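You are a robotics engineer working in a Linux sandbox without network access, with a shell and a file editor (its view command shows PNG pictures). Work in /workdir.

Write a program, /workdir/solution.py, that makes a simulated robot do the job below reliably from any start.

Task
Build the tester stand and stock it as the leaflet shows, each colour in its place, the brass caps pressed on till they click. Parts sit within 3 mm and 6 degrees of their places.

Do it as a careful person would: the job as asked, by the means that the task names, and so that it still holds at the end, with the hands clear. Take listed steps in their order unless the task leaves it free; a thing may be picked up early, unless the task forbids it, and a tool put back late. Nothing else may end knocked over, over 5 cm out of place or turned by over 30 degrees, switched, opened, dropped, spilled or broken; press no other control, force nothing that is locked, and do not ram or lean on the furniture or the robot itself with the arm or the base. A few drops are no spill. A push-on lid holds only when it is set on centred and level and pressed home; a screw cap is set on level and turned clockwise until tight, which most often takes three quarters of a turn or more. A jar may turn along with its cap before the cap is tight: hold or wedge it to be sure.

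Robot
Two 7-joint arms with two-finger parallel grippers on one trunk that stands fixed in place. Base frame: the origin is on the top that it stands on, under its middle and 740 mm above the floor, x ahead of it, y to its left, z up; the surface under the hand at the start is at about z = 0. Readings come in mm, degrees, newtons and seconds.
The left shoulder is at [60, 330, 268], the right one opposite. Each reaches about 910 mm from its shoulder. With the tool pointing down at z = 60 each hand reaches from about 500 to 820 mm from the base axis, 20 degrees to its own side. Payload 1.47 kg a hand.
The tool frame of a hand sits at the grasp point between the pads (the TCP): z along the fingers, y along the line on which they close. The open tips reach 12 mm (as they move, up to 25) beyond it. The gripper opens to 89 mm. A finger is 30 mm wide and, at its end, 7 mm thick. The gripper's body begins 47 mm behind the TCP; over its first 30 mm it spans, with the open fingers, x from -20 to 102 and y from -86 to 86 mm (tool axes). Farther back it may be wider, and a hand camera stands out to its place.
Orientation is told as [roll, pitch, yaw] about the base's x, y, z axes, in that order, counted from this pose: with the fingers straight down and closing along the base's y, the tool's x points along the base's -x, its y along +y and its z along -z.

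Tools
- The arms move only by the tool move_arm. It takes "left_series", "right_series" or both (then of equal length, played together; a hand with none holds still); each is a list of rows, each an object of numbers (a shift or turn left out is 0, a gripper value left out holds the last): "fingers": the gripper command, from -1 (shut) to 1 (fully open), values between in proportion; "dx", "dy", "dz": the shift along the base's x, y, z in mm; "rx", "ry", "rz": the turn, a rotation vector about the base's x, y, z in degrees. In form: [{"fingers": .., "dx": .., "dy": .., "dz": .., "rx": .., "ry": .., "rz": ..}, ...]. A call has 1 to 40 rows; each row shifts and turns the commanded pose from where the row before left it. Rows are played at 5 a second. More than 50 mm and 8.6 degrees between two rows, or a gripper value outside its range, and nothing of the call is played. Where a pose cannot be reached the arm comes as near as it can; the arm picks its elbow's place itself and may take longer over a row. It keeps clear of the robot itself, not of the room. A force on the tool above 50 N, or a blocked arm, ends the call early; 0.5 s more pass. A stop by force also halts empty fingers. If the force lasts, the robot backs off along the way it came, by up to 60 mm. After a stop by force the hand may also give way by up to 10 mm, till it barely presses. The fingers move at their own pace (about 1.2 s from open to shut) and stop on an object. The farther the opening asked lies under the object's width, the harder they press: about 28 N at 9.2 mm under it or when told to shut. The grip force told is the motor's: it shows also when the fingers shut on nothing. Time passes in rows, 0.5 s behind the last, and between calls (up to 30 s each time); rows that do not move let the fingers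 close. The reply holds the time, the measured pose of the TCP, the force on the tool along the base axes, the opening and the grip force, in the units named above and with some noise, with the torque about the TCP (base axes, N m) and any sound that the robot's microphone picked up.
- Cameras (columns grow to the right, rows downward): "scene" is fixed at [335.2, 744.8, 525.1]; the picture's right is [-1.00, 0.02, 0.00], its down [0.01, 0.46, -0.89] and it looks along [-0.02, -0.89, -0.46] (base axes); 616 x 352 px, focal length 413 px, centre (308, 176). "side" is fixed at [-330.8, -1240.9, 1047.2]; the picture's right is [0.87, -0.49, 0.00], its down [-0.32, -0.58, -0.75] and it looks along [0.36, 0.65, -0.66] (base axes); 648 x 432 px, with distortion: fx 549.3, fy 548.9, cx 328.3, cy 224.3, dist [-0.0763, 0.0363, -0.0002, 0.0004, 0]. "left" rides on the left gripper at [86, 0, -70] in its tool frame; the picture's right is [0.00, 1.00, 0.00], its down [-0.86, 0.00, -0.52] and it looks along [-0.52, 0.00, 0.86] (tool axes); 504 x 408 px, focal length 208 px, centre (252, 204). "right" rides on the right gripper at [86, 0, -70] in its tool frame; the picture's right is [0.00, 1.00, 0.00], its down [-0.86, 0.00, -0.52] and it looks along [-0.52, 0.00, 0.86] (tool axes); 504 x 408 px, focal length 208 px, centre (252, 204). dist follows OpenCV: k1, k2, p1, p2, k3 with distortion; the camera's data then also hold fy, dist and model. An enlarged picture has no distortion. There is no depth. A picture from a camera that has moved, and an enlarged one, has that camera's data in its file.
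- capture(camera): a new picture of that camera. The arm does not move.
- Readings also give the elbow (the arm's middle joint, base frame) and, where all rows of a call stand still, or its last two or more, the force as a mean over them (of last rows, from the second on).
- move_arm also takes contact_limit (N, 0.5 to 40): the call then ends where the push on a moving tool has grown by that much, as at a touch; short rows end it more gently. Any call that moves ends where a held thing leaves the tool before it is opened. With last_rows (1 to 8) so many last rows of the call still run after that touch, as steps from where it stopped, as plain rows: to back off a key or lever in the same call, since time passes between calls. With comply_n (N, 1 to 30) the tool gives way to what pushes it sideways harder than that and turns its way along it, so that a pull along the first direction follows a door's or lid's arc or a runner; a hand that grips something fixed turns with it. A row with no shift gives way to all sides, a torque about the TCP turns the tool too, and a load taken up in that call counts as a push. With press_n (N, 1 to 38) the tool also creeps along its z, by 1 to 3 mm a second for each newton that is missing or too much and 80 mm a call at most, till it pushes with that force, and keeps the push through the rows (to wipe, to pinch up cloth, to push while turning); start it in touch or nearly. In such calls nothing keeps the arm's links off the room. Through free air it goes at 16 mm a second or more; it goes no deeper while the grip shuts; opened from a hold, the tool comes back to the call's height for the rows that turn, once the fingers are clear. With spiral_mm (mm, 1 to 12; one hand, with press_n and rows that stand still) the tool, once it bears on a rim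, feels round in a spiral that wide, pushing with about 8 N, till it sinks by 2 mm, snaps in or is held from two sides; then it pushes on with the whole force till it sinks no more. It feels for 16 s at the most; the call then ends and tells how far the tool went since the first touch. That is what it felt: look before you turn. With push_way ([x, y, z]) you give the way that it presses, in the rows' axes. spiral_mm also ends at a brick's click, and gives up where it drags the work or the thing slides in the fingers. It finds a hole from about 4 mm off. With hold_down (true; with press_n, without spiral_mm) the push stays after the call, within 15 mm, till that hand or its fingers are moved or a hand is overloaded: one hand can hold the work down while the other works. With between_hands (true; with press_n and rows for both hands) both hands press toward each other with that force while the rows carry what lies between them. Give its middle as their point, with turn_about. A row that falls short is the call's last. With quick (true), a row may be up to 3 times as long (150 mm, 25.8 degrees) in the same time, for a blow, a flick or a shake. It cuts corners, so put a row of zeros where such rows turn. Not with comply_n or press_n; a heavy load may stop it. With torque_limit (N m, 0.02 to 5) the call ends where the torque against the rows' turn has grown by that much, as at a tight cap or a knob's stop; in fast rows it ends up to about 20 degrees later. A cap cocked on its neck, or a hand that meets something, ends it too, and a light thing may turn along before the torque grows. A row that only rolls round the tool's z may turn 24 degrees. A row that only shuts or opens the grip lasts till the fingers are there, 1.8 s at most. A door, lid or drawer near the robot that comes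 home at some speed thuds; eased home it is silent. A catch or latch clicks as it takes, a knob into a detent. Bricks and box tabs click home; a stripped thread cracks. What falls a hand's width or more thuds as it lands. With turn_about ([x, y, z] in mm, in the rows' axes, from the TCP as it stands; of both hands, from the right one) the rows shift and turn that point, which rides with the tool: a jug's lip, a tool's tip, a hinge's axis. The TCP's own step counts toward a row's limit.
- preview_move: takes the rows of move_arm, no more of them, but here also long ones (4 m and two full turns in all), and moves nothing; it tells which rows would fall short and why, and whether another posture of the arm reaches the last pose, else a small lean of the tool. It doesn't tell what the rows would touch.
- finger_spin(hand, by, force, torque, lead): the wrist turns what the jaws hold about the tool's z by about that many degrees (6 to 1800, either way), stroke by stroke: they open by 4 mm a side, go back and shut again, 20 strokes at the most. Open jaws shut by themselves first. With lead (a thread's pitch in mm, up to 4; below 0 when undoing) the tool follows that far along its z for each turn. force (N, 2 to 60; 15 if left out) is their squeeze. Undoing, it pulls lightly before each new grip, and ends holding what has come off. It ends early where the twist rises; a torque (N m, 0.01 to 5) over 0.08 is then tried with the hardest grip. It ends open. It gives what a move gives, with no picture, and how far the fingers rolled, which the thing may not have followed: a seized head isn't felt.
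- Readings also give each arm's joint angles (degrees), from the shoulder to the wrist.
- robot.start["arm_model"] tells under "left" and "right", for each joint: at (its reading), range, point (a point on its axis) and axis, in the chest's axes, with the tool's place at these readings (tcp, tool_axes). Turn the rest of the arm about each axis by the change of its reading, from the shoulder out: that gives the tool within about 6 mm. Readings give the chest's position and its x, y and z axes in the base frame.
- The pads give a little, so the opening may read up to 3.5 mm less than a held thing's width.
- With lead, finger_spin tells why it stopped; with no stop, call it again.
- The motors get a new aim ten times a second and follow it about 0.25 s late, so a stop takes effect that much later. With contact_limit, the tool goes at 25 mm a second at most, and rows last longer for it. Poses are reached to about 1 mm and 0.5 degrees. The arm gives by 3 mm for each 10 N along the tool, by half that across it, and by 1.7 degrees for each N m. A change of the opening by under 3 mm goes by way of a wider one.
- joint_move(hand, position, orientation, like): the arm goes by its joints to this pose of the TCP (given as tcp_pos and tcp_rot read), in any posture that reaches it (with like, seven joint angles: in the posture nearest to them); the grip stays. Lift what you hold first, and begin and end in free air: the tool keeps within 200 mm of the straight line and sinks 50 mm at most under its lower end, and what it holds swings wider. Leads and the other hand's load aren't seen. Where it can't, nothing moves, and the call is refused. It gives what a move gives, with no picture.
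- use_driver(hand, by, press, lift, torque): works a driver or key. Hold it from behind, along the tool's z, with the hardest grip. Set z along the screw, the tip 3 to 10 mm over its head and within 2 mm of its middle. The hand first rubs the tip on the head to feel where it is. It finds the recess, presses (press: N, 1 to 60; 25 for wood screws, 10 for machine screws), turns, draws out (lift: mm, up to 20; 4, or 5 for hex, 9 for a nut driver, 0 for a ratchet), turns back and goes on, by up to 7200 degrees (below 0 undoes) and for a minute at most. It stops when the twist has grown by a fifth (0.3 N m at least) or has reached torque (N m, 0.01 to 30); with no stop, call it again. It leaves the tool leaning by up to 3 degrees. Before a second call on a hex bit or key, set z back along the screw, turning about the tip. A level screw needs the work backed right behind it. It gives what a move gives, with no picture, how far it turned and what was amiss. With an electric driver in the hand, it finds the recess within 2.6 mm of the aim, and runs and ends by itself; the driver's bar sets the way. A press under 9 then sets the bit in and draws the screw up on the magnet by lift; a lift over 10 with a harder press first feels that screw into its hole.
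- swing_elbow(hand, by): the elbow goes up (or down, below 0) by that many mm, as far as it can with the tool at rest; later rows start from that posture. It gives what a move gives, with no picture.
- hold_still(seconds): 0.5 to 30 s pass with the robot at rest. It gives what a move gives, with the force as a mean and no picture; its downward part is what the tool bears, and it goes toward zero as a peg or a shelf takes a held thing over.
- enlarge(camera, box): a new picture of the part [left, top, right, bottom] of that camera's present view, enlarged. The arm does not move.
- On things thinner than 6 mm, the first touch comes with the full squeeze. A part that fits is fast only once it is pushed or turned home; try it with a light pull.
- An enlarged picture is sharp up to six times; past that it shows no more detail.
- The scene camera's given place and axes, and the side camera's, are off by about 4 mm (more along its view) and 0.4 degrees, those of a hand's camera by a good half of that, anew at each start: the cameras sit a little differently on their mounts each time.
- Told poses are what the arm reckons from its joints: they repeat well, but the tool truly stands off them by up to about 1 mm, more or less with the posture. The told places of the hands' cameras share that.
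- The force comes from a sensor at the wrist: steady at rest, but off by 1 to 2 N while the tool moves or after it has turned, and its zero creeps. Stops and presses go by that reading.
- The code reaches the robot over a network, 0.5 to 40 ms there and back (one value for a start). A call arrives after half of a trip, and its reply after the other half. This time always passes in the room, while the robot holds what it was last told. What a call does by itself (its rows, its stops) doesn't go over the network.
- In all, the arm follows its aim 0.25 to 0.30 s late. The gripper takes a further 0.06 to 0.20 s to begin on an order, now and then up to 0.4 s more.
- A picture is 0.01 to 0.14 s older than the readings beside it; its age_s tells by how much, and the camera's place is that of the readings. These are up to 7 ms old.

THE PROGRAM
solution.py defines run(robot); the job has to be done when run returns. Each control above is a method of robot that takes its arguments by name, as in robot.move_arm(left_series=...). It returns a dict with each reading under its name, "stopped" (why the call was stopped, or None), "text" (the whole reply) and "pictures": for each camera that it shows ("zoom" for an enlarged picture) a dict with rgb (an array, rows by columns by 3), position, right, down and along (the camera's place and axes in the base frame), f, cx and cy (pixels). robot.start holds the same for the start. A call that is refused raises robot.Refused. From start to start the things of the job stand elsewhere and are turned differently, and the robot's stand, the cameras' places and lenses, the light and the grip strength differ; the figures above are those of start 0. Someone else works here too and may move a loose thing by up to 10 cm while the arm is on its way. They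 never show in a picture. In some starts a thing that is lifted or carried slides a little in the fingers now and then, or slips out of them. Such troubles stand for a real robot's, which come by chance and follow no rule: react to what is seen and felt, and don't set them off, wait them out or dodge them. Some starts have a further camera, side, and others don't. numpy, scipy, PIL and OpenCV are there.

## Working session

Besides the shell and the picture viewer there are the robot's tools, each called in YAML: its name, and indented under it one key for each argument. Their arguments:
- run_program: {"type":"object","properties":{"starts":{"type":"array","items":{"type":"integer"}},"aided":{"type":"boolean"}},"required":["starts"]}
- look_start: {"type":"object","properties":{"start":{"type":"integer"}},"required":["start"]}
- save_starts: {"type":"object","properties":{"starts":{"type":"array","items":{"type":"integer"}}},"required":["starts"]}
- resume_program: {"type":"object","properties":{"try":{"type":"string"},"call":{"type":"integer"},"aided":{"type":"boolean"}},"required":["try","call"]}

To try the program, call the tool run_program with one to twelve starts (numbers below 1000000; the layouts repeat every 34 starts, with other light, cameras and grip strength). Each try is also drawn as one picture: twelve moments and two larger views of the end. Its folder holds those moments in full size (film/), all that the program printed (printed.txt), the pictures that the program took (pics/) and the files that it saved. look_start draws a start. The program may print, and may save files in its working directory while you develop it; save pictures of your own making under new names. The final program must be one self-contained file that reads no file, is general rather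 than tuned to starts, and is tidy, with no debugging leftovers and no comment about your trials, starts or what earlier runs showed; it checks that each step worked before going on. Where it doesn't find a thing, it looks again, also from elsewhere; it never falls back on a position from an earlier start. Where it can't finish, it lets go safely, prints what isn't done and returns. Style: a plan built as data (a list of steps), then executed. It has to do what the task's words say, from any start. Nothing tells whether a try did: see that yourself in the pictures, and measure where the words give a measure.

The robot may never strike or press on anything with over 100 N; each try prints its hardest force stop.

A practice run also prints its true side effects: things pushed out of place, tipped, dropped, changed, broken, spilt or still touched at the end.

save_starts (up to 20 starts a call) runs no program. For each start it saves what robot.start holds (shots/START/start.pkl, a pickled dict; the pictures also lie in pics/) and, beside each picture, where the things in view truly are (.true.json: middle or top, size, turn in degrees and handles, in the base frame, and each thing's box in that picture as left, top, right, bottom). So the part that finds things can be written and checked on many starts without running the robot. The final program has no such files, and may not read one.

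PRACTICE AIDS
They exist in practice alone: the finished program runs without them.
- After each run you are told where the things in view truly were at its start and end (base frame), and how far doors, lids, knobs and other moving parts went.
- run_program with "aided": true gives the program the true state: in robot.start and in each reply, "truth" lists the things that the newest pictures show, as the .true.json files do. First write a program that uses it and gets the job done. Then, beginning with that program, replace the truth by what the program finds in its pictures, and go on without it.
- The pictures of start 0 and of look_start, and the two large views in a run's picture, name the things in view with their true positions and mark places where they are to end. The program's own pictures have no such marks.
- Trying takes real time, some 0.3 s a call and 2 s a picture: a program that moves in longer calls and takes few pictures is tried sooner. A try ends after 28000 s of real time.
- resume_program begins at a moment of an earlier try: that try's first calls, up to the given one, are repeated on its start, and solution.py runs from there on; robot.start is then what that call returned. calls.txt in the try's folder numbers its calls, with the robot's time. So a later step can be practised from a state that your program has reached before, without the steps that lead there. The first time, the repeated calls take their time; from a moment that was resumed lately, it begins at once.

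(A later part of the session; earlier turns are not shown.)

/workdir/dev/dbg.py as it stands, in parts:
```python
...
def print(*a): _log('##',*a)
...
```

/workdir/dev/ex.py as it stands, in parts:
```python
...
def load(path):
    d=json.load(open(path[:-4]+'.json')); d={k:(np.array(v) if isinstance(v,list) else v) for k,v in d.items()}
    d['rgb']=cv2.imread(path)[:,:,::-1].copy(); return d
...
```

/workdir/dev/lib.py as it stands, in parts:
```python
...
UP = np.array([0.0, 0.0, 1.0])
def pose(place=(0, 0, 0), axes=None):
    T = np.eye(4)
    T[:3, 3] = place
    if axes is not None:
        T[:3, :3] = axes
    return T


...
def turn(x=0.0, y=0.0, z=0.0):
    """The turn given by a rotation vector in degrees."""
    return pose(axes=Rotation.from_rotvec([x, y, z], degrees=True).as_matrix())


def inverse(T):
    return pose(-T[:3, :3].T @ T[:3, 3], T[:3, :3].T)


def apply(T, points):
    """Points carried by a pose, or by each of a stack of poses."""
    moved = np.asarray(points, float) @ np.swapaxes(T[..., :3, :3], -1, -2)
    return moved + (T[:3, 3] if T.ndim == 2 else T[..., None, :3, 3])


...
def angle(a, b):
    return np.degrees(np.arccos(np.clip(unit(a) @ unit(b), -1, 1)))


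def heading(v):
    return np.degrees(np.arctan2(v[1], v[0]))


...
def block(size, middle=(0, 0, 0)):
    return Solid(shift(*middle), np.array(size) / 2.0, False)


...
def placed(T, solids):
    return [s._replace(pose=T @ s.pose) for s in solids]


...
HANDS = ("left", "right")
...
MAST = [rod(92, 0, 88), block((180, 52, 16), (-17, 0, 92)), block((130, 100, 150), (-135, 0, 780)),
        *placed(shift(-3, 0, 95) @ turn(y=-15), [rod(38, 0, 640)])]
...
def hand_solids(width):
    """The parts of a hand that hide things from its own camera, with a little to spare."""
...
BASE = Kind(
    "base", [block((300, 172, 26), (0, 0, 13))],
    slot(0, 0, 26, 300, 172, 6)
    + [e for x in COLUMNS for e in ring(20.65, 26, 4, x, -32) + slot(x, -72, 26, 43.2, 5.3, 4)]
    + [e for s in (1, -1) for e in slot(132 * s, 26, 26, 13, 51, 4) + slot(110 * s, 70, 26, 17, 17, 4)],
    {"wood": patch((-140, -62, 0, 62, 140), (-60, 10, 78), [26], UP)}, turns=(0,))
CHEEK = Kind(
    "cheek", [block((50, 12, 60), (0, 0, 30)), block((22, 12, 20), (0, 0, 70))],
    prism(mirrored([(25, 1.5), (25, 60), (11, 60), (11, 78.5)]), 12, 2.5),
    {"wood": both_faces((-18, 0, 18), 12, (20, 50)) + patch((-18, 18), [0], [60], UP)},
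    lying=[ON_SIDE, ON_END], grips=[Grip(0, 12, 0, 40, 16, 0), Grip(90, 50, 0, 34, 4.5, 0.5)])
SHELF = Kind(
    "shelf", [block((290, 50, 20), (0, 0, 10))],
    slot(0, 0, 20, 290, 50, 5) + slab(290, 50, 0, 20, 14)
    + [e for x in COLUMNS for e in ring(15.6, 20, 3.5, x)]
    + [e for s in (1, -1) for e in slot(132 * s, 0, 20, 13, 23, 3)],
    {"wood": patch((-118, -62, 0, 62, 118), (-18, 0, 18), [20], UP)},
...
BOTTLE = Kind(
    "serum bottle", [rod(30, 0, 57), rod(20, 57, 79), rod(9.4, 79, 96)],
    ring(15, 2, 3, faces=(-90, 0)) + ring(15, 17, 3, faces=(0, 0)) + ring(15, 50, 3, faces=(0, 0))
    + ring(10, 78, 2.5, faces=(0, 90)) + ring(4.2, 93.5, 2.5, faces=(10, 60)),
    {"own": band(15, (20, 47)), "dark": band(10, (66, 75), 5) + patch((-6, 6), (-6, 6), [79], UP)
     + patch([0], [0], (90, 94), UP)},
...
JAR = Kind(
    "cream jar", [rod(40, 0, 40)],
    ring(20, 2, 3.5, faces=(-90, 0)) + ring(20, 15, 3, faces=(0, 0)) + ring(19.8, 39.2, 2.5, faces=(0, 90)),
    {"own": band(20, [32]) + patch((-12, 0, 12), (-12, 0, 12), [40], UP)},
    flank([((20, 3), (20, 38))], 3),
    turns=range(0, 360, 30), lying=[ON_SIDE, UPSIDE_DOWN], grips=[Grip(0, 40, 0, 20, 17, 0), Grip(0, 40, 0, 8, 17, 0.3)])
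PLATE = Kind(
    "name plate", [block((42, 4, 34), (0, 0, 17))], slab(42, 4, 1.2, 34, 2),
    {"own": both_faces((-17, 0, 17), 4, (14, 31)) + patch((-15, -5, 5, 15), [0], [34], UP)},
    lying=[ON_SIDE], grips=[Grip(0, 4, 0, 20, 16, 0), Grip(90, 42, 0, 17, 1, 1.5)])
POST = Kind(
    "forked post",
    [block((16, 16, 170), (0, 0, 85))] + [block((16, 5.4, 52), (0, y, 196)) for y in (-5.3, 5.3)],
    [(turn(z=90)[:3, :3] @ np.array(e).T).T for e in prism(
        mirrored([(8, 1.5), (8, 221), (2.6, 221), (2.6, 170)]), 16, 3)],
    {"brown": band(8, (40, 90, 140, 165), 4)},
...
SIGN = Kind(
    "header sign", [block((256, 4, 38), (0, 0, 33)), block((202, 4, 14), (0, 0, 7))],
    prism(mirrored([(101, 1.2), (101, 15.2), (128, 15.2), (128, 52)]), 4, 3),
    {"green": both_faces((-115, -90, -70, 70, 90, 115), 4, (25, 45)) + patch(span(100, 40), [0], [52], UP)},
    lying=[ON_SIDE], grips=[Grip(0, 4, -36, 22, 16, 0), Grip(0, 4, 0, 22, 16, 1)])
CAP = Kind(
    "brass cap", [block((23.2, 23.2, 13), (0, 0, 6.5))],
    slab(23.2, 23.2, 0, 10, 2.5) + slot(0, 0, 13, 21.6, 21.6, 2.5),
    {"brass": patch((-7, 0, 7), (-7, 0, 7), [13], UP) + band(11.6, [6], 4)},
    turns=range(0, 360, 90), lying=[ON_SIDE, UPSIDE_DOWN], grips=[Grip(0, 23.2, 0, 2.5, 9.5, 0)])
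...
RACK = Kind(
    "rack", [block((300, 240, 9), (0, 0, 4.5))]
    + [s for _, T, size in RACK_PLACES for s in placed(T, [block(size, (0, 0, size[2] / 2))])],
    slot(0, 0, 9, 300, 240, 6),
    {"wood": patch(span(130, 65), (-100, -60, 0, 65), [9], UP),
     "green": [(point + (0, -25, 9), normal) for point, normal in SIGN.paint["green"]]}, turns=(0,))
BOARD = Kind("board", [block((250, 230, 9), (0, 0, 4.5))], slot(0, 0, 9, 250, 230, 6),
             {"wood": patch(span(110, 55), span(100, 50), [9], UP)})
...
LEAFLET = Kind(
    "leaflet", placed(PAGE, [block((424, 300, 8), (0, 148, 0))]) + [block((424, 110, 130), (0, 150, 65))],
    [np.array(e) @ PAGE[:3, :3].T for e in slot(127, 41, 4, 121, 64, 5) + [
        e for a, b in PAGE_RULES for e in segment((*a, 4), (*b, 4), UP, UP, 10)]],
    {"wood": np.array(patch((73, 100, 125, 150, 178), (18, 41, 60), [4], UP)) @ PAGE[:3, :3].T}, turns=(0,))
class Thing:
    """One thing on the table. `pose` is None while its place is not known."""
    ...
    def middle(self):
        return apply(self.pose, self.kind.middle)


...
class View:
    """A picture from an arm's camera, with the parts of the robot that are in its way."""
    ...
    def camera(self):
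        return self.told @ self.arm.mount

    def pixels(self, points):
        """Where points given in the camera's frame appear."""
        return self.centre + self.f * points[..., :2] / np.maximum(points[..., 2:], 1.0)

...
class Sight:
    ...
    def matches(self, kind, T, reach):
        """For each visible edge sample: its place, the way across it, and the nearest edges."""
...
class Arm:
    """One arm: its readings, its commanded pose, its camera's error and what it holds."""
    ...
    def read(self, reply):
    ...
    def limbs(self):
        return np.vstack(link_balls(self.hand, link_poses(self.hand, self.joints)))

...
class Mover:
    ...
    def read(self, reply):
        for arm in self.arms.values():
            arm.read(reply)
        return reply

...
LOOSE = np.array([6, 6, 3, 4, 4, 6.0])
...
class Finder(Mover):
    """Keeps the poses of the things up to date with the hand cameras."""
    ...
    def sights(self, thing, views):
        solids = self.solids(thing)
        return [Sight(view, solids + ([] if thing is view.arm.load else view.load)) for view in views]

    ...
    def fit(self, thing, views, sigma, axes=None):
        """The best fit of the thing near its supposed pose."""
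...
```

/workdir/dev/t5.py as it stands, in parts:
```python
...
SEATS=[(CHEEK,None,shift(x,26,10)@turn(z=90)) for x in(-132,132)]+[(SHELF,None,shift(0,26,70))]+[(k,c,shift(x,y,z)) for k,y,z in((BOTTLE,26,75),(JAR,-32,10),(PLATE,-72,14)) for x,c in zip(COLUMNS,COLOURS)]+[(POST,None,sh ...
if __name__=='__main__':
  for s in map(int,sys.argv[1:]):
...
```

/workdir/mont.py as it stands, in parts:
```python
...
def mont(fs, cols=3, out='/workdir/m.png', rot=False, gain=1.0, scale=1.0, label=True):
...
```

```bash
cd /workdir && head -150 runs/015_start13/log.txt | cut -c1-190 | grep -v "search\|swing"
```

```text
  23   38   mounts 8 [0.96, -0.05, -1.52, -0.08, -0.06, -0.09] [-0.73, 0.54, 1.99, 0.12, -0.07, -0.21]
  23   38   mounts 8 [1.78, -0.34, -3.45, -0.12, -0.19, -0.04] [-1.2, 0.68, 1.61, 0.13, 0.01, -0.3]
  23   38   fit cheek [4, 7, 9, 11, 16, 19, 21, 23] 58/93 n338  [-0.5 -0.   0.5 -0.2 -0.4 -0.3] 
  23   38   fit cheek [4, 7, 9, 11, 16, 19, 21, 23] 65/94 n294  [-0.4 -0.3  0.6 -0.6 -0.   0.1] 
  23   38   fit pink name plate [4, 7, 9, 11, 16, 19, 21, 23] 75/82 n233  [-0.6  0.2  0.  -0.1  0.4  0.2] 
  23   38   fit yellow name plate [4, 7, 9, 11, 16, 19, 21, 23] 78/64 n214  [-0.6  0.2 -0.1  0.3  0.3  0.1] 
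  23   38   fit purple name plate [4, 7, 9, 11, 16, 19, 21, 23] 73/91 n213  [-0.4 -0.1  0.  -0.2  0.4  0.2] 
  23   38   fit green name plate [4, 7, 9, 11, 16, 19, 21, 23] 66/89 n225  [-0.1  0.2 -0.1  0.1  0.1  0.2] 
  23   38   fit forked post [4, 7, 9, 11, 16, 19, 21, 23] 64/91 n420  [-0.2 -0.   1.7  0.1 -0.1  0.4] 
  23   38   fit forked post [4, 7, 9, 11, 16, 19, 21, 23] 69/89 n369  [-0.3 -0.2  1.8  0.  -0.   0.3] 
  23   38   fit header sign [4, 7, 9, 11, 16, 19, 21, 23] 66/80 n585  [-0.3 -0.4 -0.  -0.2 -0.2 -0. ] 
  41   89   mounts 16 [1.94, -0.18, -3.02, -0.1, -0.22, -0.02] [-1.86, 1.68, 2.48, 0.26, 0.09, -0.3]
  41   89 CHOOSE cheek ('right', '1.3', 'w12', 'tilt 15')
  41   89 CHOOSE cheek ('right', '0.6', 'w12', 'tilt 0')
  45   96   fit cheek [45] 64/66 n82  [ 1.7 -0.   3.7  0.4 -3.3 -0.2] 
  46  100   play r 4 [  0.3  -0.2 -94.4   0.4  -3.3  -0.2] w28.4 F [0.4 0.1 0. ] err [-1.  -0.1  0.  -0.1  0.3  0.2] moved [ -0.6  -0.2 -94. ] 
  47  100   fit cheek [45, 47] 64/79 n158  [-0.6  0.  -1.6 -0.1  0.2 -0.1] 
  48  103   play r 8 [ -0.5   0.1 -23.6  -0.1   0.2  -0.1] w28.4 F [-0.2  0.1  0.2] err [-0.5 -0.  -0.5 -0.   0.   0.2] moved [  0.    0.1 -24.1] 
  49  104   play r 1 [0. 0. 0. 0. 0. 0.] w12.0 F [-0.1  0.   0.3] err [-0.3 -0.  -0.5 -0.  -0.1 -0.1] moved [0.2 0.  0. ] 
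  50  106   play r 8 [  0.   0. 120.   0.   0.   0.] w12.0 F [ 0.1  0.2 -0.4] err [-0.2  0.2 -0.2 -0.  -0.1 -0.1] moved [  0.1   0.2 120.3] 
  53  109   fit cheek [52, 53] 67/60 n94 HELD [ 0.6 -0.1  2.8  0.  -3.4  0.1] 
  53  109   fit base [52, 53] 87/94 n581  [-0.   0.4  0.1 -0.1 -0.1  0. ] 
  54  114   play r 4 [ -2.3   0.4 -96.5  -0.1  -3.4   0.2] w12.0 F [ 0.2 -0.2 -0.3] err [ 0.4  0.1 -0.1  0.2  0.1 -0. ] moved [ -2.5   1.4 -97.1] 
  56  114   fit cheek [55, 56] 65/68 n94 HELD [-0.5 -0.   3.3  0.2  3.2  0.1] 
  56  114   fit base [55, 56] 89/89 n271  [ 0.   0.2 -0.   0.   0.  -0. ] 
  57  116   play r 1 [ 1.6  0.1  2.5 -0.4  3.1  0.1] w12.0 F [-0.2  0.2 -0.2] err [-0.2  0.6  0.2 -0.2  0.  -0.1] moved [1.  0.6 2.8] 
  59  116   fit cheek [58, 59] 63/68 n93 HELD [-1.6  0.1  0.5 -0.2 -2.3  0. ] 
  59  116   fit base [58, 59] 88/90 n291  [ 0.  -0.2 -0.1  0.   0.   0.1] 
  60  117   play r 1 [ 0.9 -0.7  0.2  0.6 -2.2  0.1] w12.0 F [ 0.  -0.2 -0.4] err [-0.6  0.3  0.1  0.   0.1  0.3] moved [ 0.5 -1.   0.1] 
  62  117   fit cheek [61, 62] 64/64 n95 HELD [ 1.8 -0.1 -0.4  0.2  3.1  0. ] 
  62  117   fit base [61, 62] 88/89 n281  [-0.   0.2 -0.  -0.  -0.  -0.1] 
  63  118   play r 1 [ 0.4  0.5 -0.4 -0.4  3.  -0.4] w12.0 F [ 0.   0.  -0.2] err [ 0.6 -0.1  1.2  0.2 -0.1 -0.1] moved [1.6 0.1 0.6] 
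  65  118   fit cheek [64, 65] 63/70 n91 HELD [-1.7  0.1  0.3 -0.2 -3.2  0. ] 
  65  118   fit base [64, 65] 88/89 n287  [-0.2 -0.1  0.3 -0.   0.   0. ] 
  66  119   play r 1 [-1.3  0.3 -0.3 -0.  -3.   0.4] w12.0 F [-0.1  0.  -0.5] err [ 0.   0.4  0.6 -0.1 -0.1  0. ] moved [-1.9  0.8 -0.9] 
  67  123   play r 22 [  0.    0.  -27.4   0.    0.    0. ] w12.0 F [ 0.9 -0.2  0.8] err [0. 0. 0. 0. 0. 0.] moved [  0.4   0.2 -18.4] stopped in row 17 (right hand): the force on the tool c
  67  123 ## cheek at -132 mm ends at [-132.3   26.1   11. ]
  68  124   play r 1 [0. 0. 0. 0. 0. 0.] w20.0 F [0.1 0.1 0.2] err [-0.4 -0.1 -0.3  0.   0.   0. ] moved [-0.4 -0.1 -0.3] 
  69  126   play r 6 [ 0.  0. 70.  0.  0.  0.] w20.0 F [0.1 0.1 0.1] err [-0.8 -0.5  0.2  0.   0.   0. ] moved [-0.4 -0.4 70.5] 
  71  126   fit base [70, 71] 86/92 n322  [ 0.2 -0.2 -0.1  0.   0.  -0.1] 
  71  126   fit cheek [70, 71] 48/80 n132  [ 2.5 -0.7  1.9  0.2 -3.9  0.5] 
  71  126 ##    seen at [-132.    30.9   13.1]
  71  126 CHOOSE cheek ('right', '1.3', 'w12', 'tilt 15')
  73  129   fit cheek [73] 54/66 n69  [ 0.7  0.   0.  -0.1 -0.2 -0.1] 
  74  132   play r 2 [  0.6   0.1 -58.   -0.1  -0.2  -0.1] w28.0 F [-0.3 -0.3  0.2] err [-0.2  0.1  0.   0.3  0.2  0.1] moved [  0.8  -0.2 -57.9] 
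  75  132   fit cheek [73, 75] 61/80 n139  [-0.2 -0.   0.5  0.   0.2 -0. ] 
  76  134   play r 8 [ -0.1  -0.  -21.5   0.    0.2  -0. ] w28.0 F [ 0.   0.  -0.1] err [ 0.   0.5 -0.2  0.3  0.   0.2] moved [  0.1   0.4 -21.8] 
  77  135   play r 1 [0. 0. 0. 0. 0. 0.] w12.0 F [-0.2  0.1  0.1] err [-0.3  0.5 -0.1  0.1  0.   0.1] moved [-0.3  0.   0.1] 
  78  137   play r 8 [  0.   0. 120.   0.   0.   0.] w12.0 F [ 0.  -0.1 -0.6] err [0.1 0.4 0.2 0.1 0.  0.1] moved [  0.4  -0.1 120.3] 
  81  144   fit cheek [80, 81] 68/80 n102 HELD [-0.1  0.  -0.4  0.2 -0.1  0.1] 
  81  144   fit base [80, 81] 89/93 n431  [ 0.4 -0.5 -0.1  0.   0.1  0. ] 
  82  149   play r 4 [  0.4  -0.6 -99.5   0.2   0.2   0.1] w12.0 F [-0.1  0.1 -0.2] err [-0.1 -0.1  0.3 -0.1 -0.3 -0.3] moved [  0.   -1.2 -99.9] 
  84  149   fit cheek [83, 84] 76/80 n104 HELD [ 0.9  0.  -0.  -0.1  1.2 -0.1] 
  84  149   fit base [83, 84] 90/91 n226  [ 0.6  0.3  0.1 -0.  -0.  -0.1] 
  85  150   play r 1 [ 0.8  0.5 -1.2 -0.  -0.9  0.2] w12.0 F [-0.1 -0.1 -0.5] err [-0.   0.4  0.4 -0.1  0.2  0. ] moved [ 0.9  1.  -1.1] 
  87  150   fit cheek [86, 87] 76/80 n102 HELD [-0.7 -0.1 -0.1  0.1 -1.1  0.1] 
  87  150   fit base [86, 87] 89/91 n223  [-0.2 -0.  -0.1 -0.   0.   0. ] 
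  88  151   play r 1 [-0.3 -0.5 -0.3  0.2  0.7 -0.2] w12.0 F [ 0.1  0.2 -0.2] err [ 0.3 -0.3  0.5 -0.2 -0.1 -0.2] moved [ 0.1 -1.2 -0.1] 
  90  151   fit cheek [89, 90] 77/80 n102 HELD [ 0.1  0.1 -0.1 -0.1 -0.  -0. ] 
  90  151   fit base [89, 90] 90/91 n223  [-0.1  0.  -0.   0.  -0.   0. ] 
  91  152   play r 1 [-0.4  0.7 -0.4  0.   0.3  0.3] w12.0 F [ 0.1  0.1 -0.4] err [-0.1  0.2 -0.3 -0.2  0.1 -0.1] moved [-0.8  1.1 -1.2] 
  93  152   fit cheek [92, 93] 75/80 n103 HELD [ 0.3 -0.1  0.3  0.2  0.8  0.1] 
  93  152   fit base [92, 93] 89/91 n226  [ 0.1 -0.2 -0.1 -0.   0.  -0.1] 
  94  153   play r 1 [ 0.4 -0.6  1.1  0.2 -1.  -0.2] w12.0 F [-0.1 -0.1 -0.6] err [ 0.   0.4 -0.5 -0.1  0.1  0.2] moved [ 0.5 -0.4  0.9] 
  95  155   play r 22 [  0.    0.  -27.4   0.    0.    0. ] w12.0 F [-0.4 -0.1  0.5] err [0. 0. 0. 0. 0. 0.] moved [ 0.1  0.  -4.6] stopped in row 7 (right hand): the force on the tool chang
  95  155 ## cheek at +132 mm ends at [131.6  26.2  25.2]
  96  156   play r 1 [0. 0. 0. 0. 0. 0.] w20.0 F [0.4 0.  0.4] err [0. 0. 0. 0. 0. 0.] moved [0. 0. 0.] 
  97  158   play r 6 [ 0.  0. 80.  0.  0.  0.] w20.0 F [ 0.5 -0.1  0.2] err [-0.3 -0.3  0.4  0.  -0.1  0. ] moved [-0.3 -0.3 80.4] 
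  99  158   fit base [98, 99] 88/92 n382  [-0.2  0.1  0.1 -0.  -0.   0. ] 
  99  158   fit cheek [98, 99] 42/79 n131  [-1.9  2.1 -4.7  2.3 -2.3  5.7] 
  99  158 ##    seen at [127.9  26.   20.4]
  99  158 CHOOSE shelf ('right', '0.5', 'w50', 'tilt 0')
 102  166   fit shelf [102] 88/92 n242  [-0.6 -0.1  0.6  0.4  0.2 -0. ] 
 103  171   play r 4 [  -0.6   -0.2 -107.4    0.4    0.2   -0. ] w66.4 F [0.4 0.1 0. ] err [ 0.1  0.3  0.5 -0.2 -0.1  0.1] moved [  -0.4   -0.2 -106.5] 
 104  171   fit shelf [102, 104] 85/95 n426  [ 0.2 -0.2  0.2 -0.6  0.2  0. ] 
 105  173   play r 8 [  0.2  -0.  -21.8  -0.6   0.2   0. ] w66.4 F [-0.1  0.3  0.1] err [-0.4  1.  -0.  -0.1 -0.2  0.1] moved [ -0.3   0.6 -22.3] 
 106  175   play r 1 [0. 0. 0. 0. 0. 0.] w50.0 F [-0.3  0.9  3. ] err [-0.1  1.  -0.  -0.  -0.1  0.1] moved [0.3 0.  0. ] 
 107  178   play r 8 [  0.   0. 130.   0.   0.   0.] w50.0 F [ 0.2  0.  -1.9] err [-0.2  0.6  0.1  0.1 -0.  -0. ] moved [ -0.1  -0.4 130.1] 
 111  183   fit shelf [110, 111] 84/94 n241 HELD [-0.8 -0.1  0.5 -0.2 -0.1  0.1] 
 111  183   fit base [110, 111] 87/85 n301  [-0.3  0.4 -0.1 -0.   0.   0.2] 
 111  183   fit cheek [110, 111] 0/0 n0  [-0.  0.  0.  0.  0.  0.] BAD
 111  183   fit cheek [110, 111] 0/0 n0  [ 0. -0. -0.  0.  0.  0.] BAD
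 112  186   play r 2 [ -0.1   1.3 -44.5   0.1   0.2   0.3] w50.0 F [-0.1  0.2 -1.3] err [ 0.2  0.4 -0.2 -0.1 -0.2 -0.2] moved [ -0.1   1.2 -44.4] 
 114  186   fit shelf [113, 114] 88/94 n242 HELD [-0.  -0.   0.  -0.1 -0.   0. ] 
 114  186   fit base [113, 114] 87/85 n361  [ 0.1 -0.1  0.3  0.1 -0.  -0.1] 
 114  186   fit cheek [113, 114] 0/0 n0  [ 0. -0.  0.  0.  0.  0.] BAD
 114  186   fit cheek [113, 114] 0/0 n0  [-0.  0. -0.  0.  0.  0.] BAD
 115  187   play r 1 [-0.1 -0.7 -0.5  0.1  0.2  0.1] w50.0 F [ 0.3  0.  -1.8] err [ 0.1 -0.1  0.1 -0.2  0.1  0.2] moved [-0.1 -1.1 -0.3] 
 117  187   fit shelf [116, 117] 88/93 n242 HELD [-0. -0.  0. -0.  0.  0.] 
 117  187   fit base [116, 117] 87/85 n358  [-0.2 -0.2  0.  -0.   0.  -0. ] 
 117  187   fit cheek [116, 117] 0/0 n0  [0. 0. 0. 0. 0. 0.] BAD
 117  187   fit cheek [116, 117] 0/0 n0  [ 0.  0. -0.  0.  0.  0.] BAD
 118  188   play r 1 [-0.1  0.2 -0.2  0.1 -0.2 -0.4] w50.0 F [ 0.   0.  -1.7] err [ 0.4 -0.2 -0.4 -0.3  0.3  0.1] moved [ 0.2  0.1 -0.7] 
 120  188   fit shelf [119, 120] 88/93 n242 HELD [ 0.  0. -0. -0. -0. -0.] 
 120  188   fit base [119, 120] 87/85 n356  [ 0.2  0.1 -0.1  0.   0.   0. ] 
 120  188   fit cheek [119, 120] 0/0 n0  [-0.  0.  0.  0.  0.  0.] BAD
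 120  188   fit cheek [119, 120] 0/0 n0  [ 0.  0. -0.  0.  0.  0.] BAD
 121  192   play r 22 [  0.    0.  -31.4   0.    0.    0. ] w50.0 F [ 0.2  0.6 -1. ] err [0. 0. 0. 0. 0. 0.] moved [ -0.4   0.4 -11.9] stopped in row 11 (right hand): the force on the tool c
 121  192 ## shelf at +0 mm ends at [-0.2 23.9 81.8]
 122  192   play r 1 [0. 0. 0. 0. 0. 0.] w58.4 F [0.2 0.  0.1] err [ 0.  -0.1  0.   0.5 -0.  -0. ] moved [ 0.  -0.1  0. ] 
```

```bash
cd /workdir && cat > dev/replay.py <<'E'
from vis import *
import lib
np.set_printoptions(suppress=True,precision=1,linewidth=200)
K={k.name:k for k in (LEAFLET,BASE,RACK,BOARD,CHEEK,POST,SIGN,PLATE,SHELF,BOTTLE,JAR,CAP)}
class Run:
    def __init__(s,d):
        s.d=glob.glob(f'/workdir/runs/{d}*')[0] if not d.startswith('/') else d
        s.L={l['n']:l for l in pickle.load(open(s.d+'/looks.pkl','rb'))}
    def finder(s,n):
        l=s.L[n]; f=Finder.__new__(Finder); f.random=np.random.default_rng(0); f.keep_out=[]; f.arms={h:Arm(h) for h in HANDS}; f.things=[]
        for k,c,T,h in l['things']:
            t=Thing(K[k],c); t.pose=T; f.things.append(t)
        return f
    def view(s,n,f):
        l=s.L[n]; a=f.arms[l['hand']]; a.tool,a.mount,a.cast,a.width,a.joints=l['tool'],l['mount'],l['cast'],l['width'],l['joints'][l['hand']]
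        a.load=f.things[l['load']] if l['load'] is not None else None
        rgb=cv2.imread(glob.glob(s.d+'/pics/%03d_*.png'%n)[0])[:,:,::-1]
        balls=np.vstack([a.limbs(),l['other']])
        bl=placed(a.tool,hand_solids(a.width))+MAST+[block([1.8*r]*3,at) for *at,r in balls]
        return View(dict(f=l['f'],cx=l['centre'][0]+.5,cy=l['centre'][1]+.5,rgb=rgb),a,bl)
    def after(s,n):
        ks=sorted(s.L); i=ks.index(n)
        while i+1<len(ks) and ks[i+1]==ks[i]+1: i+=1
        return ks[min(i+1,len(ks)-1)]
def paint(f,v,scale=1,gain=1.4,only=None):
    im=cv2.resize(np.clip(v.rgb[:,:,::-1]*gain,0,255).astype(np.uint8),None,fx=scale,fy=scale,interpolation=cv2.INTER_CUBIC)
    for th in only or f.things:
        if th.pose is None: continue
        m=f.sights(th,[v])[0].matches(th.kind,th.pose,2)
        if m is None: continue
        for u,w in ((v.pixels(apply(inverse(v.camera()),m.points))+0.5)*scale-0.5).round().astype(int):
            if u>=0 and w>=0: im[w:w+2,u:u+2]=(0,255,0) if th is v.arm.load else (0,0,255)
    return im
if __name__=='__main__':
    ims=[]
    for a in sys.argv[1:]:
        if '_' in a: R=Run(a); continue
        n=int(a); f=R.finder(R.after(n)); l=R.L[n]; l2=R.L[R.after(n)]
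        if l['load'] is not None:
            f.things[l['load']].pose=l['tool']@inverse(l2['tool'])@f.things[l['load']].pose if l2['load']==l['load'] else l['things'][l['load']][2]
        im=paint(f,R.view(n,f)); cv2.putText(im,str(n),(3,13),0,.45,(0,255,255),1); ims.append(im)
    mont(ims,min(len(ims),3 if len(ims) in(3,5,6,9) else 4))
E
python3 dev/replay.py 015_start13 45 47 53 56 84 93
```

```text
Traceback (most recent call last):
  File "/workdir/dev/replay.py", line 41, in <module>
    im=paint(f,R.view(n,f)); cv2.putText(im,str(n),(3,13),0,.45,(0,255,255),1); ims.append(im)
               ~~~~~~^^^^^
  File "/workdir/dev/replay.py", line 17, in view
    rgb=cv2.imread(glob.glob(s.d+'/pics/%03d_*.png'%n)[0])[:,:,::-1]
                   ~~~~~~~~~~~~~~~~~~~~~~~~~~~~~~~~~~~^^^
IndexError: list index out of range
```

View /workdir/m.png

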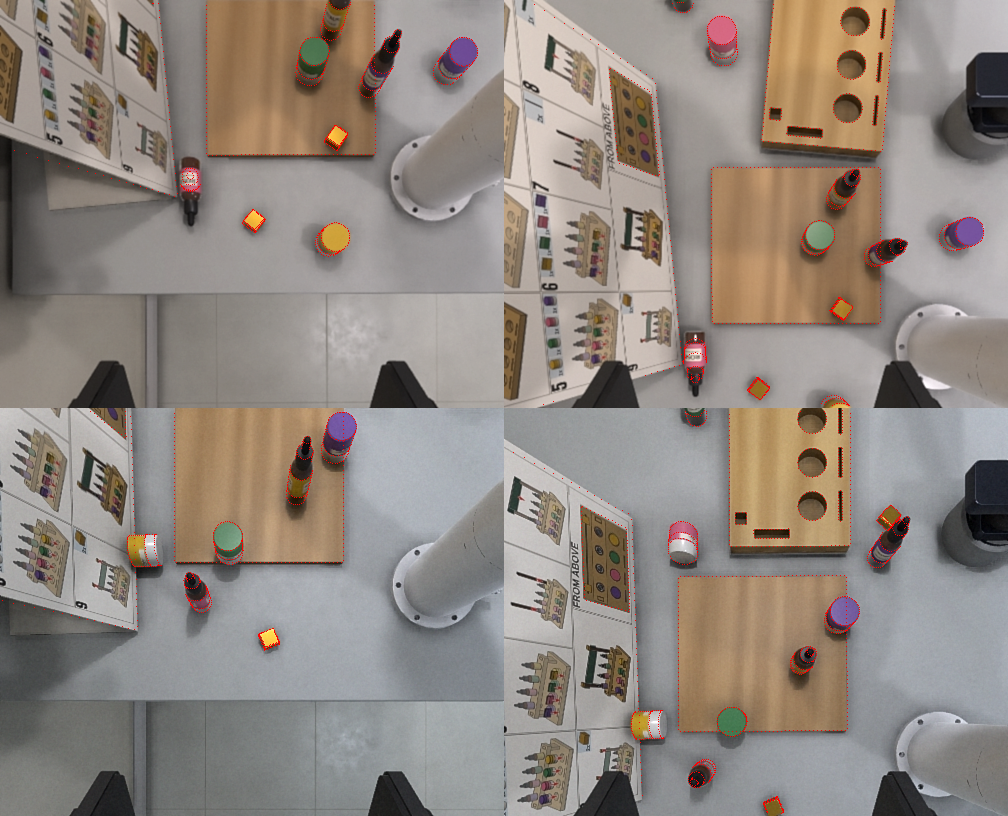

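```bash
cd /workdir && ls runs/015_start13/pics/*.png | wc -l; ls runs/015_start13/pics/*.png | xargs -n1 basename | head -40 | tr '\n' ' '; echo; ls runs/015_start13/pics/*.png | xargs -n1 basename | tail -4 | tr '\n' ' '; python3 -c "
import pickle
L=pickle.load(open('runs/015_start13/looks.pkl','rb')); print(len(L),[l['n'] for l in L][:36])"; sed -n 1,12p runs/015_start13/calls.txt | tr '\n' ';'; tail -1 runs/015_start13/log.txt
```

```text
250
000_left.png 000_right.png 000_scene.png 000_side.png 005_zoom.png 009_zoom.png 012_zoom.png 014_zoom.png 021_zoom.png 024_zoom.png 027_zoom.png 029_zoom.png 032_right.png 034_right.png 036_right.png 039_right.png 044_left.png 047_left.png 049_left.png 052_left.png 057_zoom.png 059_zoom.png 066_right.png 067_zoom.png 069_right.png 070_zoom.png 073_right.png 074_zoom.png 076_right.png 077_zoom.png 079_right.png 080_zoom.png 086_right.png 087_zoom.png 089_zoom.png 092_zoom.png 098_right.png 099_zoom.png 101_right.png 102_zoom.png 
587_right.png 588_zoom.png 591_zoom.png 593_zoom.png 246 [4, 7, 9, 11, 16, 19, 21, 23, 25, 27, 29, 31, 35, 37, 39, 41, 45, 47, 52, 53, 55, 56, 58, 59, 61, 62, 64, 65, 70, 71, 73, 75, 80, 81, 83, 84]
1 3.5 s joint_move;2 5.1 s joint_move;3 7.1 s joint_move;4 7.2 s enlarge;5 9.4 s joint_move;6 11.4 s joint_move;7 11.5 s enlarge;8 16.5 s joint_move;9 16.5 s enlarge;10 18.0 s joint_move;11 18.0 s enlarge;12 21.5 s joint_move; 552  757 END real 607 cpu 58
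xargs: basename: terminated by signal 13
```

```bash
cd /workdir && python3 - <<'E'
p='dev/replay.py'; s=open(p).read()
s=s.replace("    def finder(s,n):","        s.P=dict(zip(sorted(s.L),sorted((p for p in glob.glob(s.d+'/pics/*.png') if '/000_' not in p),key=lambda p:int(p.split('/')[-1].split('_')[0]))))\n    def finder(s,n):")
s=s.replace("glob.glob(s.d+'/pics/%03d_*.png'%n)[0]","s.P[n]")
open(p,'w').write(s)
E
python3 dev/replay.py 015_start13 45 47 53 56 84 93
```

```text
(no output)
```

View /workdir/m.png

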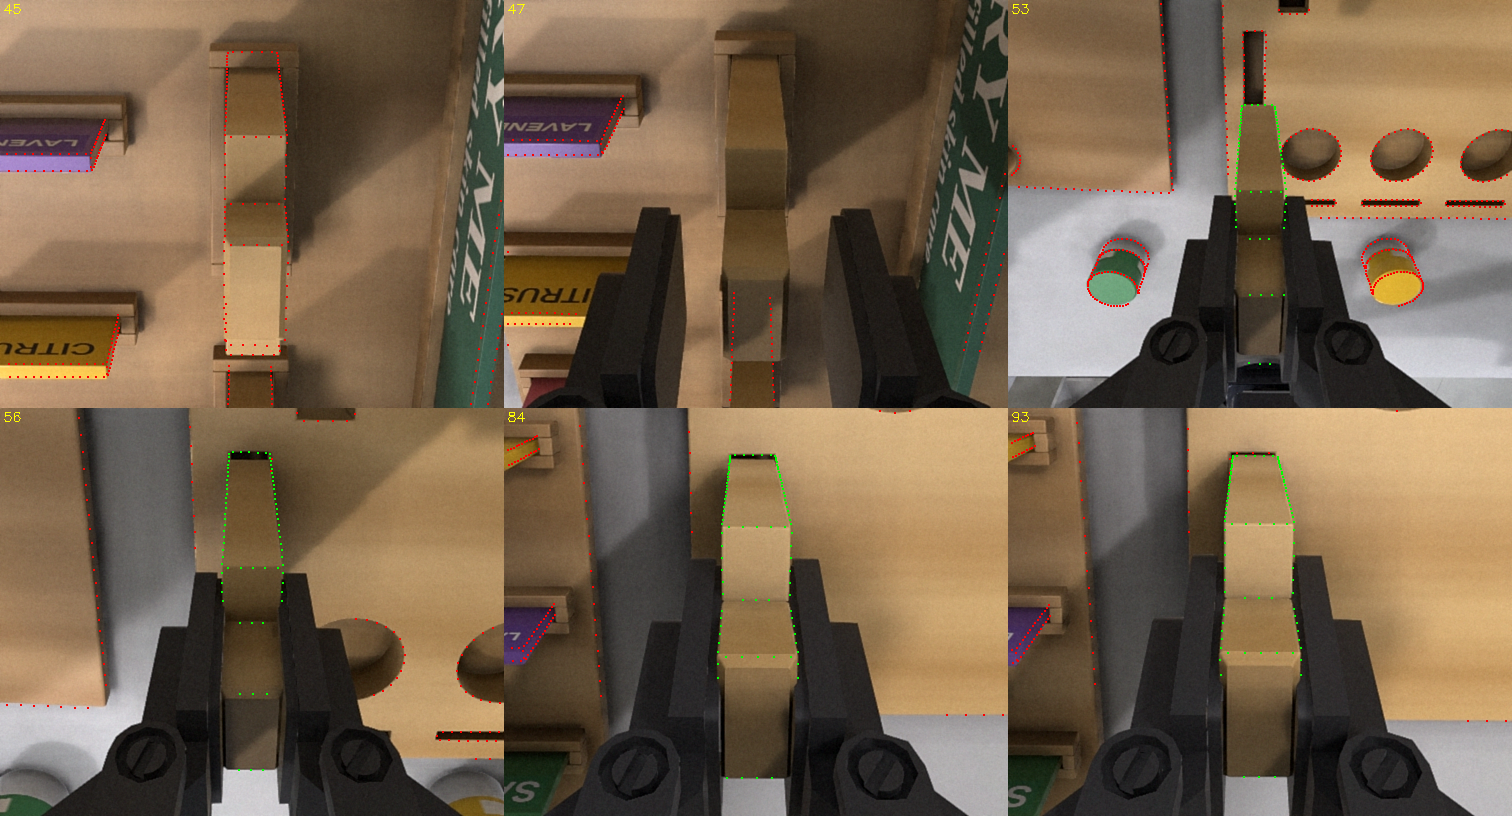

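```bash
cd /workdir && for s in 15 13; do grep "##\|CHOOSE\|HELD\|END\|TEXT\|REFU" runs/015_start$s/log.txt | awk '/HELD/{n++; if(n>2) next} /CHOOSE/{n=0} {print}' | sed -n '14,200p' | cut -c1-130 | awk -v s=$s 's==15 || /post|sign|cap|TEXT|END/'; done | sed 's/name plate/plate/; s/serum //; s/cream //; s/  */ /g'
```

```text
 105 175 fit shelf [104, 105] 84/95 n306 HELD [-0. -0. 0. 0.1 -0. 0. ] 
 116 184 ## shelf at +0 mm ends at [-0.8 25.8 70.1]
 120 188 ## seen at [-0.3 26. 70.2]
 120 188 CHOOSE purple bottle ('right', '1.5', 'w30', 'tilt 0')
 131 208 fit purple bottle [130, 131] 68/72 n146 HELD [ 0.8 -0.1 3. -0. -0.6 -0. ] 
 134 211 fit purple bottle [133, 134] 74/70 n141 HELD [ 1.4 -0. -1.6 -0. -0.8 -0. ] 
 145 220 ## purple bottle at -93 mm ends at [-93.9 25.9 76.7]
 149 223 ## seen at [-93.9 25.7 74.5]
 149 223 CHOOSE pink bottle ('right', '0.5', 'w30', 'tilt 0')
 161 243 fit pink bottle [160, 161] 65/77 n137 HELD [-0.6 -0. 0.8 -0.1 0. 0. ] 
 164 246 fit pink bottle [163, 164] 71/76 n139 HELD [ 0.1 -0.1 -0.1 0.1 -0.1 -0. ] 
 175 254 ## pink bottle at -31 mm ends at [-31.4 25.8 74.7]
 179 257 ## seen at [-30.9 26.2 74.7]
 179 257 CHOOSE green bottle ('right', '0.3', 'w30', 'tilt 0')
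 189 276 fit green bottle [188, 189] 70/61 n135 HELD [ 1.2 -0.1 -1.2 -0.1 -1.3 -0. ] 
 192 279 fit green bottle [191, 192] 68/66 n137 HELD [-1.5 -0. 1.8 0. 1.1 -0. ] 
 203 286 ## green bottle at +31 mm ends at [30.5 27.2 83.3]
 207 289 ## seen at [30.9 24.8 82.2]
 207 289 CHOOSE yellow bottle ('left', '0.7', 'w30', 'tilt 0')
 220 310 fit yellow bottle [219, 220] 66/79 n132 HELD [-1. 0.2 1.9 0.2 0.2 -0. ] 
 223 313 fit yellow bottle [222, 223] 67/79 n139 HELD [ 0.1 -0. -0. -0. 0.2 0. ] 
 234 322 ## yellow bottle at +93 mm ends at [91.9 25.3 75.5]
 238 325 ## seen at [91.7 25.8 74.6]
 238 325 CHOOSE purple jar ('left', '0.6', 'w40', 'tilt -15')
 249 341 fit purple jar [248, 249] 63/87 n125 HELD [ 0.5 0.2 -0.7 -0.1 -0.3 0. ] 
 252 347 fit purple jar [251, 252] 75/91 n127 HELD [ 0.4 0.1 -0.3 0.1 0.1 -0. ] 
 263 353 ## purple jar at -93 mm ends at [-93.1 -32.4 24.6]
 267 356 ## seen at [-93.2 -33.3 12. ]
 267 356 CHOOSE pink jar None
 267 356 ## pink jar at -31 mm no way to take the pink cream jar at -31 mm
 269 360 CHOOSE green jar ('left', '0.6', 'w40', 'tilt -15')
 282 377 fit green jar [281, 282] 63/83 n123 HELD [ 0.4 0.2 -1.3 0. -0.6 -0. ] 
 285 382 fit green jar [284, 285] 76/85 n126 HELD [ 0.2 -0.1 -0. 0. 0.1 -0. ] 
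 286 384 ## green jar at +31 mm ends at [ 31.4 -32.3 24.8]
 290 387 ## seen at [ 31. -33. 11.3]
 290 387 CHOOSE yellow jar ('left', '0.8', 'w40', 'tilt -15')
 303 406 fit yellow jar [302, 303] 65/74 n121 HELD [ 0.6 0.1 -1. -0. -0.5 -0. ] 
 306 412 fit yellow jar [305, 306] 75/87 n122 HELD [ 0.2 -0. -0.1 0.1 0. -0. ] 
 307 416 ## yellow jar at +93 mm ends at [ 93.4 -32.7 11.8]
 311 419 ## seen at [ 93.4 -32.2 11.5]
 311 419 CHOOSE purple plate ('left', '1.9', 'w42', 'tilt 0')
 323 435 fit purple plate [322, 323] 61/95 n124 HELD [-0.4 0.1 2.5 0. -0.3 -0.1] 
 326 439 fit purple plate [325, 326] 69/95 n129 HELD [-0.4 -0.1 0.5 0. 1. 0.1] 
 327 444 ## purple plate at -93 mm ends at [-92.6 -71.7 9.3]
 331 447 ## seen at [-92.9 -72.3 9.7]
 331 447 CHOOSE pink plate ('left', '1.1', 'w4', 'tilt 15')
 342 464 fit pink plate [341, 342] 65/33 n35 HELD [-3. 0. 0.3 0.2 -4.3 0.1] 
 345 469 fit pink plate [344, 345] 70/46 n38 HELD [ 1.6 0.1 0.5 -0.1 1.6 0.1] 
 356 475 ## pink plate at -31 mm ends at [-29.6 -72.8 26.9]
 360 478 ## seen at [-34.5 -69.7 28.6]
 360 478 CHOOSE green plate ('right', '2.4', 'w4', 'tilt 30')
 373 504 fit green plate [372, 373] 61/30 n19 HELD [ 2.1 -0.2 1.7 0.1 3.3 -0. ] 
 376 508 fit green plate [375, 376] 63/27 n21 HELD [ 0.3 -0.1 0.6 0.1 1.9 -0. ] 
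 387 514 ## green plate at +31 mm ends at [ 31.4 -72.6 25. ]
 391 517 ## seen at [ 31.9 -71.9 24.4]
 391 517 CHOOSE yellow plate ('right', '3.6', 'w4', 'tilt 45')
 401 538 REFUSED joint_move it found no way there; nothing moved
 405 542 fit yellow plate [404, 405] 38/20 n3 HELD [-0.5 -0.1 -0.3 0. -0.3 -0. ] BAD
 405 542 ## yellow plate at +93 mm the yellow name plate is not seen in the fingers
 406 544 END real 441 cpu 46
 419 596 CHOOSE forked post ('right', '0.6', 'w16', 'tilt 0')
 419 596 CHOOSE forked post ('right', '0.6', 'w16', 'tilt 0')
 433 621 fit forked post [432, 433] 72/86 n226 HELD [-2.1 0.1 -0.8 -0.1 -1.4 -0.4] 
 436 629 fit forked post [435, 436] 67/86 n230 HELD [ 0.3 -0. 0.9 0. 0.8 -0.1] 
 447 635 ## forked post at -110 mm ends at [-109. 69.7 22.3]
 451 638 CHOOSE forked post ('right', '0.2', 'w16', 'tilt 0')
 461 652 fit forked post [460, 461] 79/86 n234 HELD [-1. 0.1 0.7 -0.1 -0.6 -0.4] 
 464 658 fit forked post [463, 464] 76/86 n232 HELD [-0.1 -0. 0.4 0.1 -0. -0.1] 
 475 664 ## forked post at +110 mm ends at [109.6 70.2 25.3]
 479 667 CHOOSE header sign ('right', '0.2', 'w4', 'tilt 0')
 491 684 fit header sign [490, 491] 81/66 n95 HELD [-1. -0.2 -1.6 -0. -5.1 0.2] 
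 494 687 fit header sign [493, 494] 84/66 n94 HELD [ 0.1 -0. -0.4 -0. -1. 0.1] 
 505 700 ## header sign at +0 mm ends at [ -1.6 66. 152.8]
 509 703 CHOOSE brass cap ('right', '0.5', 'w23.2', 'tilt 0')
 509 703 CHOOSE brass cap ('right', '0.5', 'w23.2', 'tilt 0')
 520 719 fit brass cap [519, 520] 80/95 n63 HELD [-1.1 -0. 1.6 0.1 0.9 -0. ] 
 523 721 fit brass cap [522, 523] 81/95 n62 HELD [-0.2 -0. 0.2 0.1 0.2 -0. ] 
 534 731 ## brass cap at -110 mm ends at [-106.6 79.1 225.1]
 542 740 CHOOSE brass cap ('right', '0.5', 'w23.2', 'tilt 0')
 551 754 ## brass cap at +110 mm the right arm was stopped: stopped (right hand): the held thing left the tool; the commanded pos
 552 757 END real 607 cpu 58
```

```bash
cd /workdir && cat > dev/t7.py <<'E'
from replay import *
# pre-grasp close-ups with the part pinned upright on its floor
def picks(R):
    out=[]
    for l in open(R.d+'/log.txt'):
        if ' fit ' in l and 'HELD' not in l and 'base' not in l:
            nm=l.split(' fit ')[1].split(' [')[0]; ns=eval(l[l.index('['):l.index(']')+1])
            if len(ns)==2 and ns[1]-ns[0]==2: out.append((nm,ns))
    return out
def pinned(R,nm,ns):
    f=R.finder(ns[1]); V=[R.view(n,f) for n in ns]
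    th=min((t for t in f.things if str(t)==nm and t.pose is not None),key=lambda t:np.linalg.norm(t.middle()-R.L[ns[1]]['tool'][:3,3]))
    T=th.pose; free=f.fit(th,V,LOOSE); z=0 if T[2,3]<4.5 else 9
    th.pose=pose([*th.middle()[:2],z])@turn(z=heading(T[:3,0])); r=f.fit(th,V,np.array([3,3,.05,.05,.05,3])); th.pose=r.pose
    return f,V,th,r,free
if __name__=='__main__':
    ims=[]
    for a in sys.argv[1:]:
        if '_' in a: R=Run(a); P=picks(R); continue
        nm,k=a.split(':'); nm,ns=[p for p in P if nm in p[0]][0]
        f,V,th,r,free=pinned(R,nm,ns); print(nm,'pinned %.2f free %.2f'%(r.edges,free.edges),'z %.1f tilt %.1f'%(free.pose[2,3],angle(free.pose[:3,2],UP)))
        v=V[int(k)]; im=paint(f,v,2,1.5,[th]); c=(v.pixels(apply(inverse(v.camera()),th.middle()))*2).astype(int)
        u=int(np.clip(c[0]-250,0,508)); ims.append(im[:,u:u+500])
    mont(ims,len(ims))
E
python3 dev/t7.py 015_start15 "pink serum:0" "pink serum:1" "green cream:1" 015_start13 "brass:1"
```

```text
pink serum bottle pinned 0.62 free 0.63 z 9.8 tilt 0.3
pink serum bottle pinned 0.62 free 0.63 z 9.8 tilt 0.3
green cream jar pinned 0.71 free 0.70 z 9.5 tilt 2.9
brass cap pinned 0.64 free 0.68 z 10.8 tilt 1.4
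```

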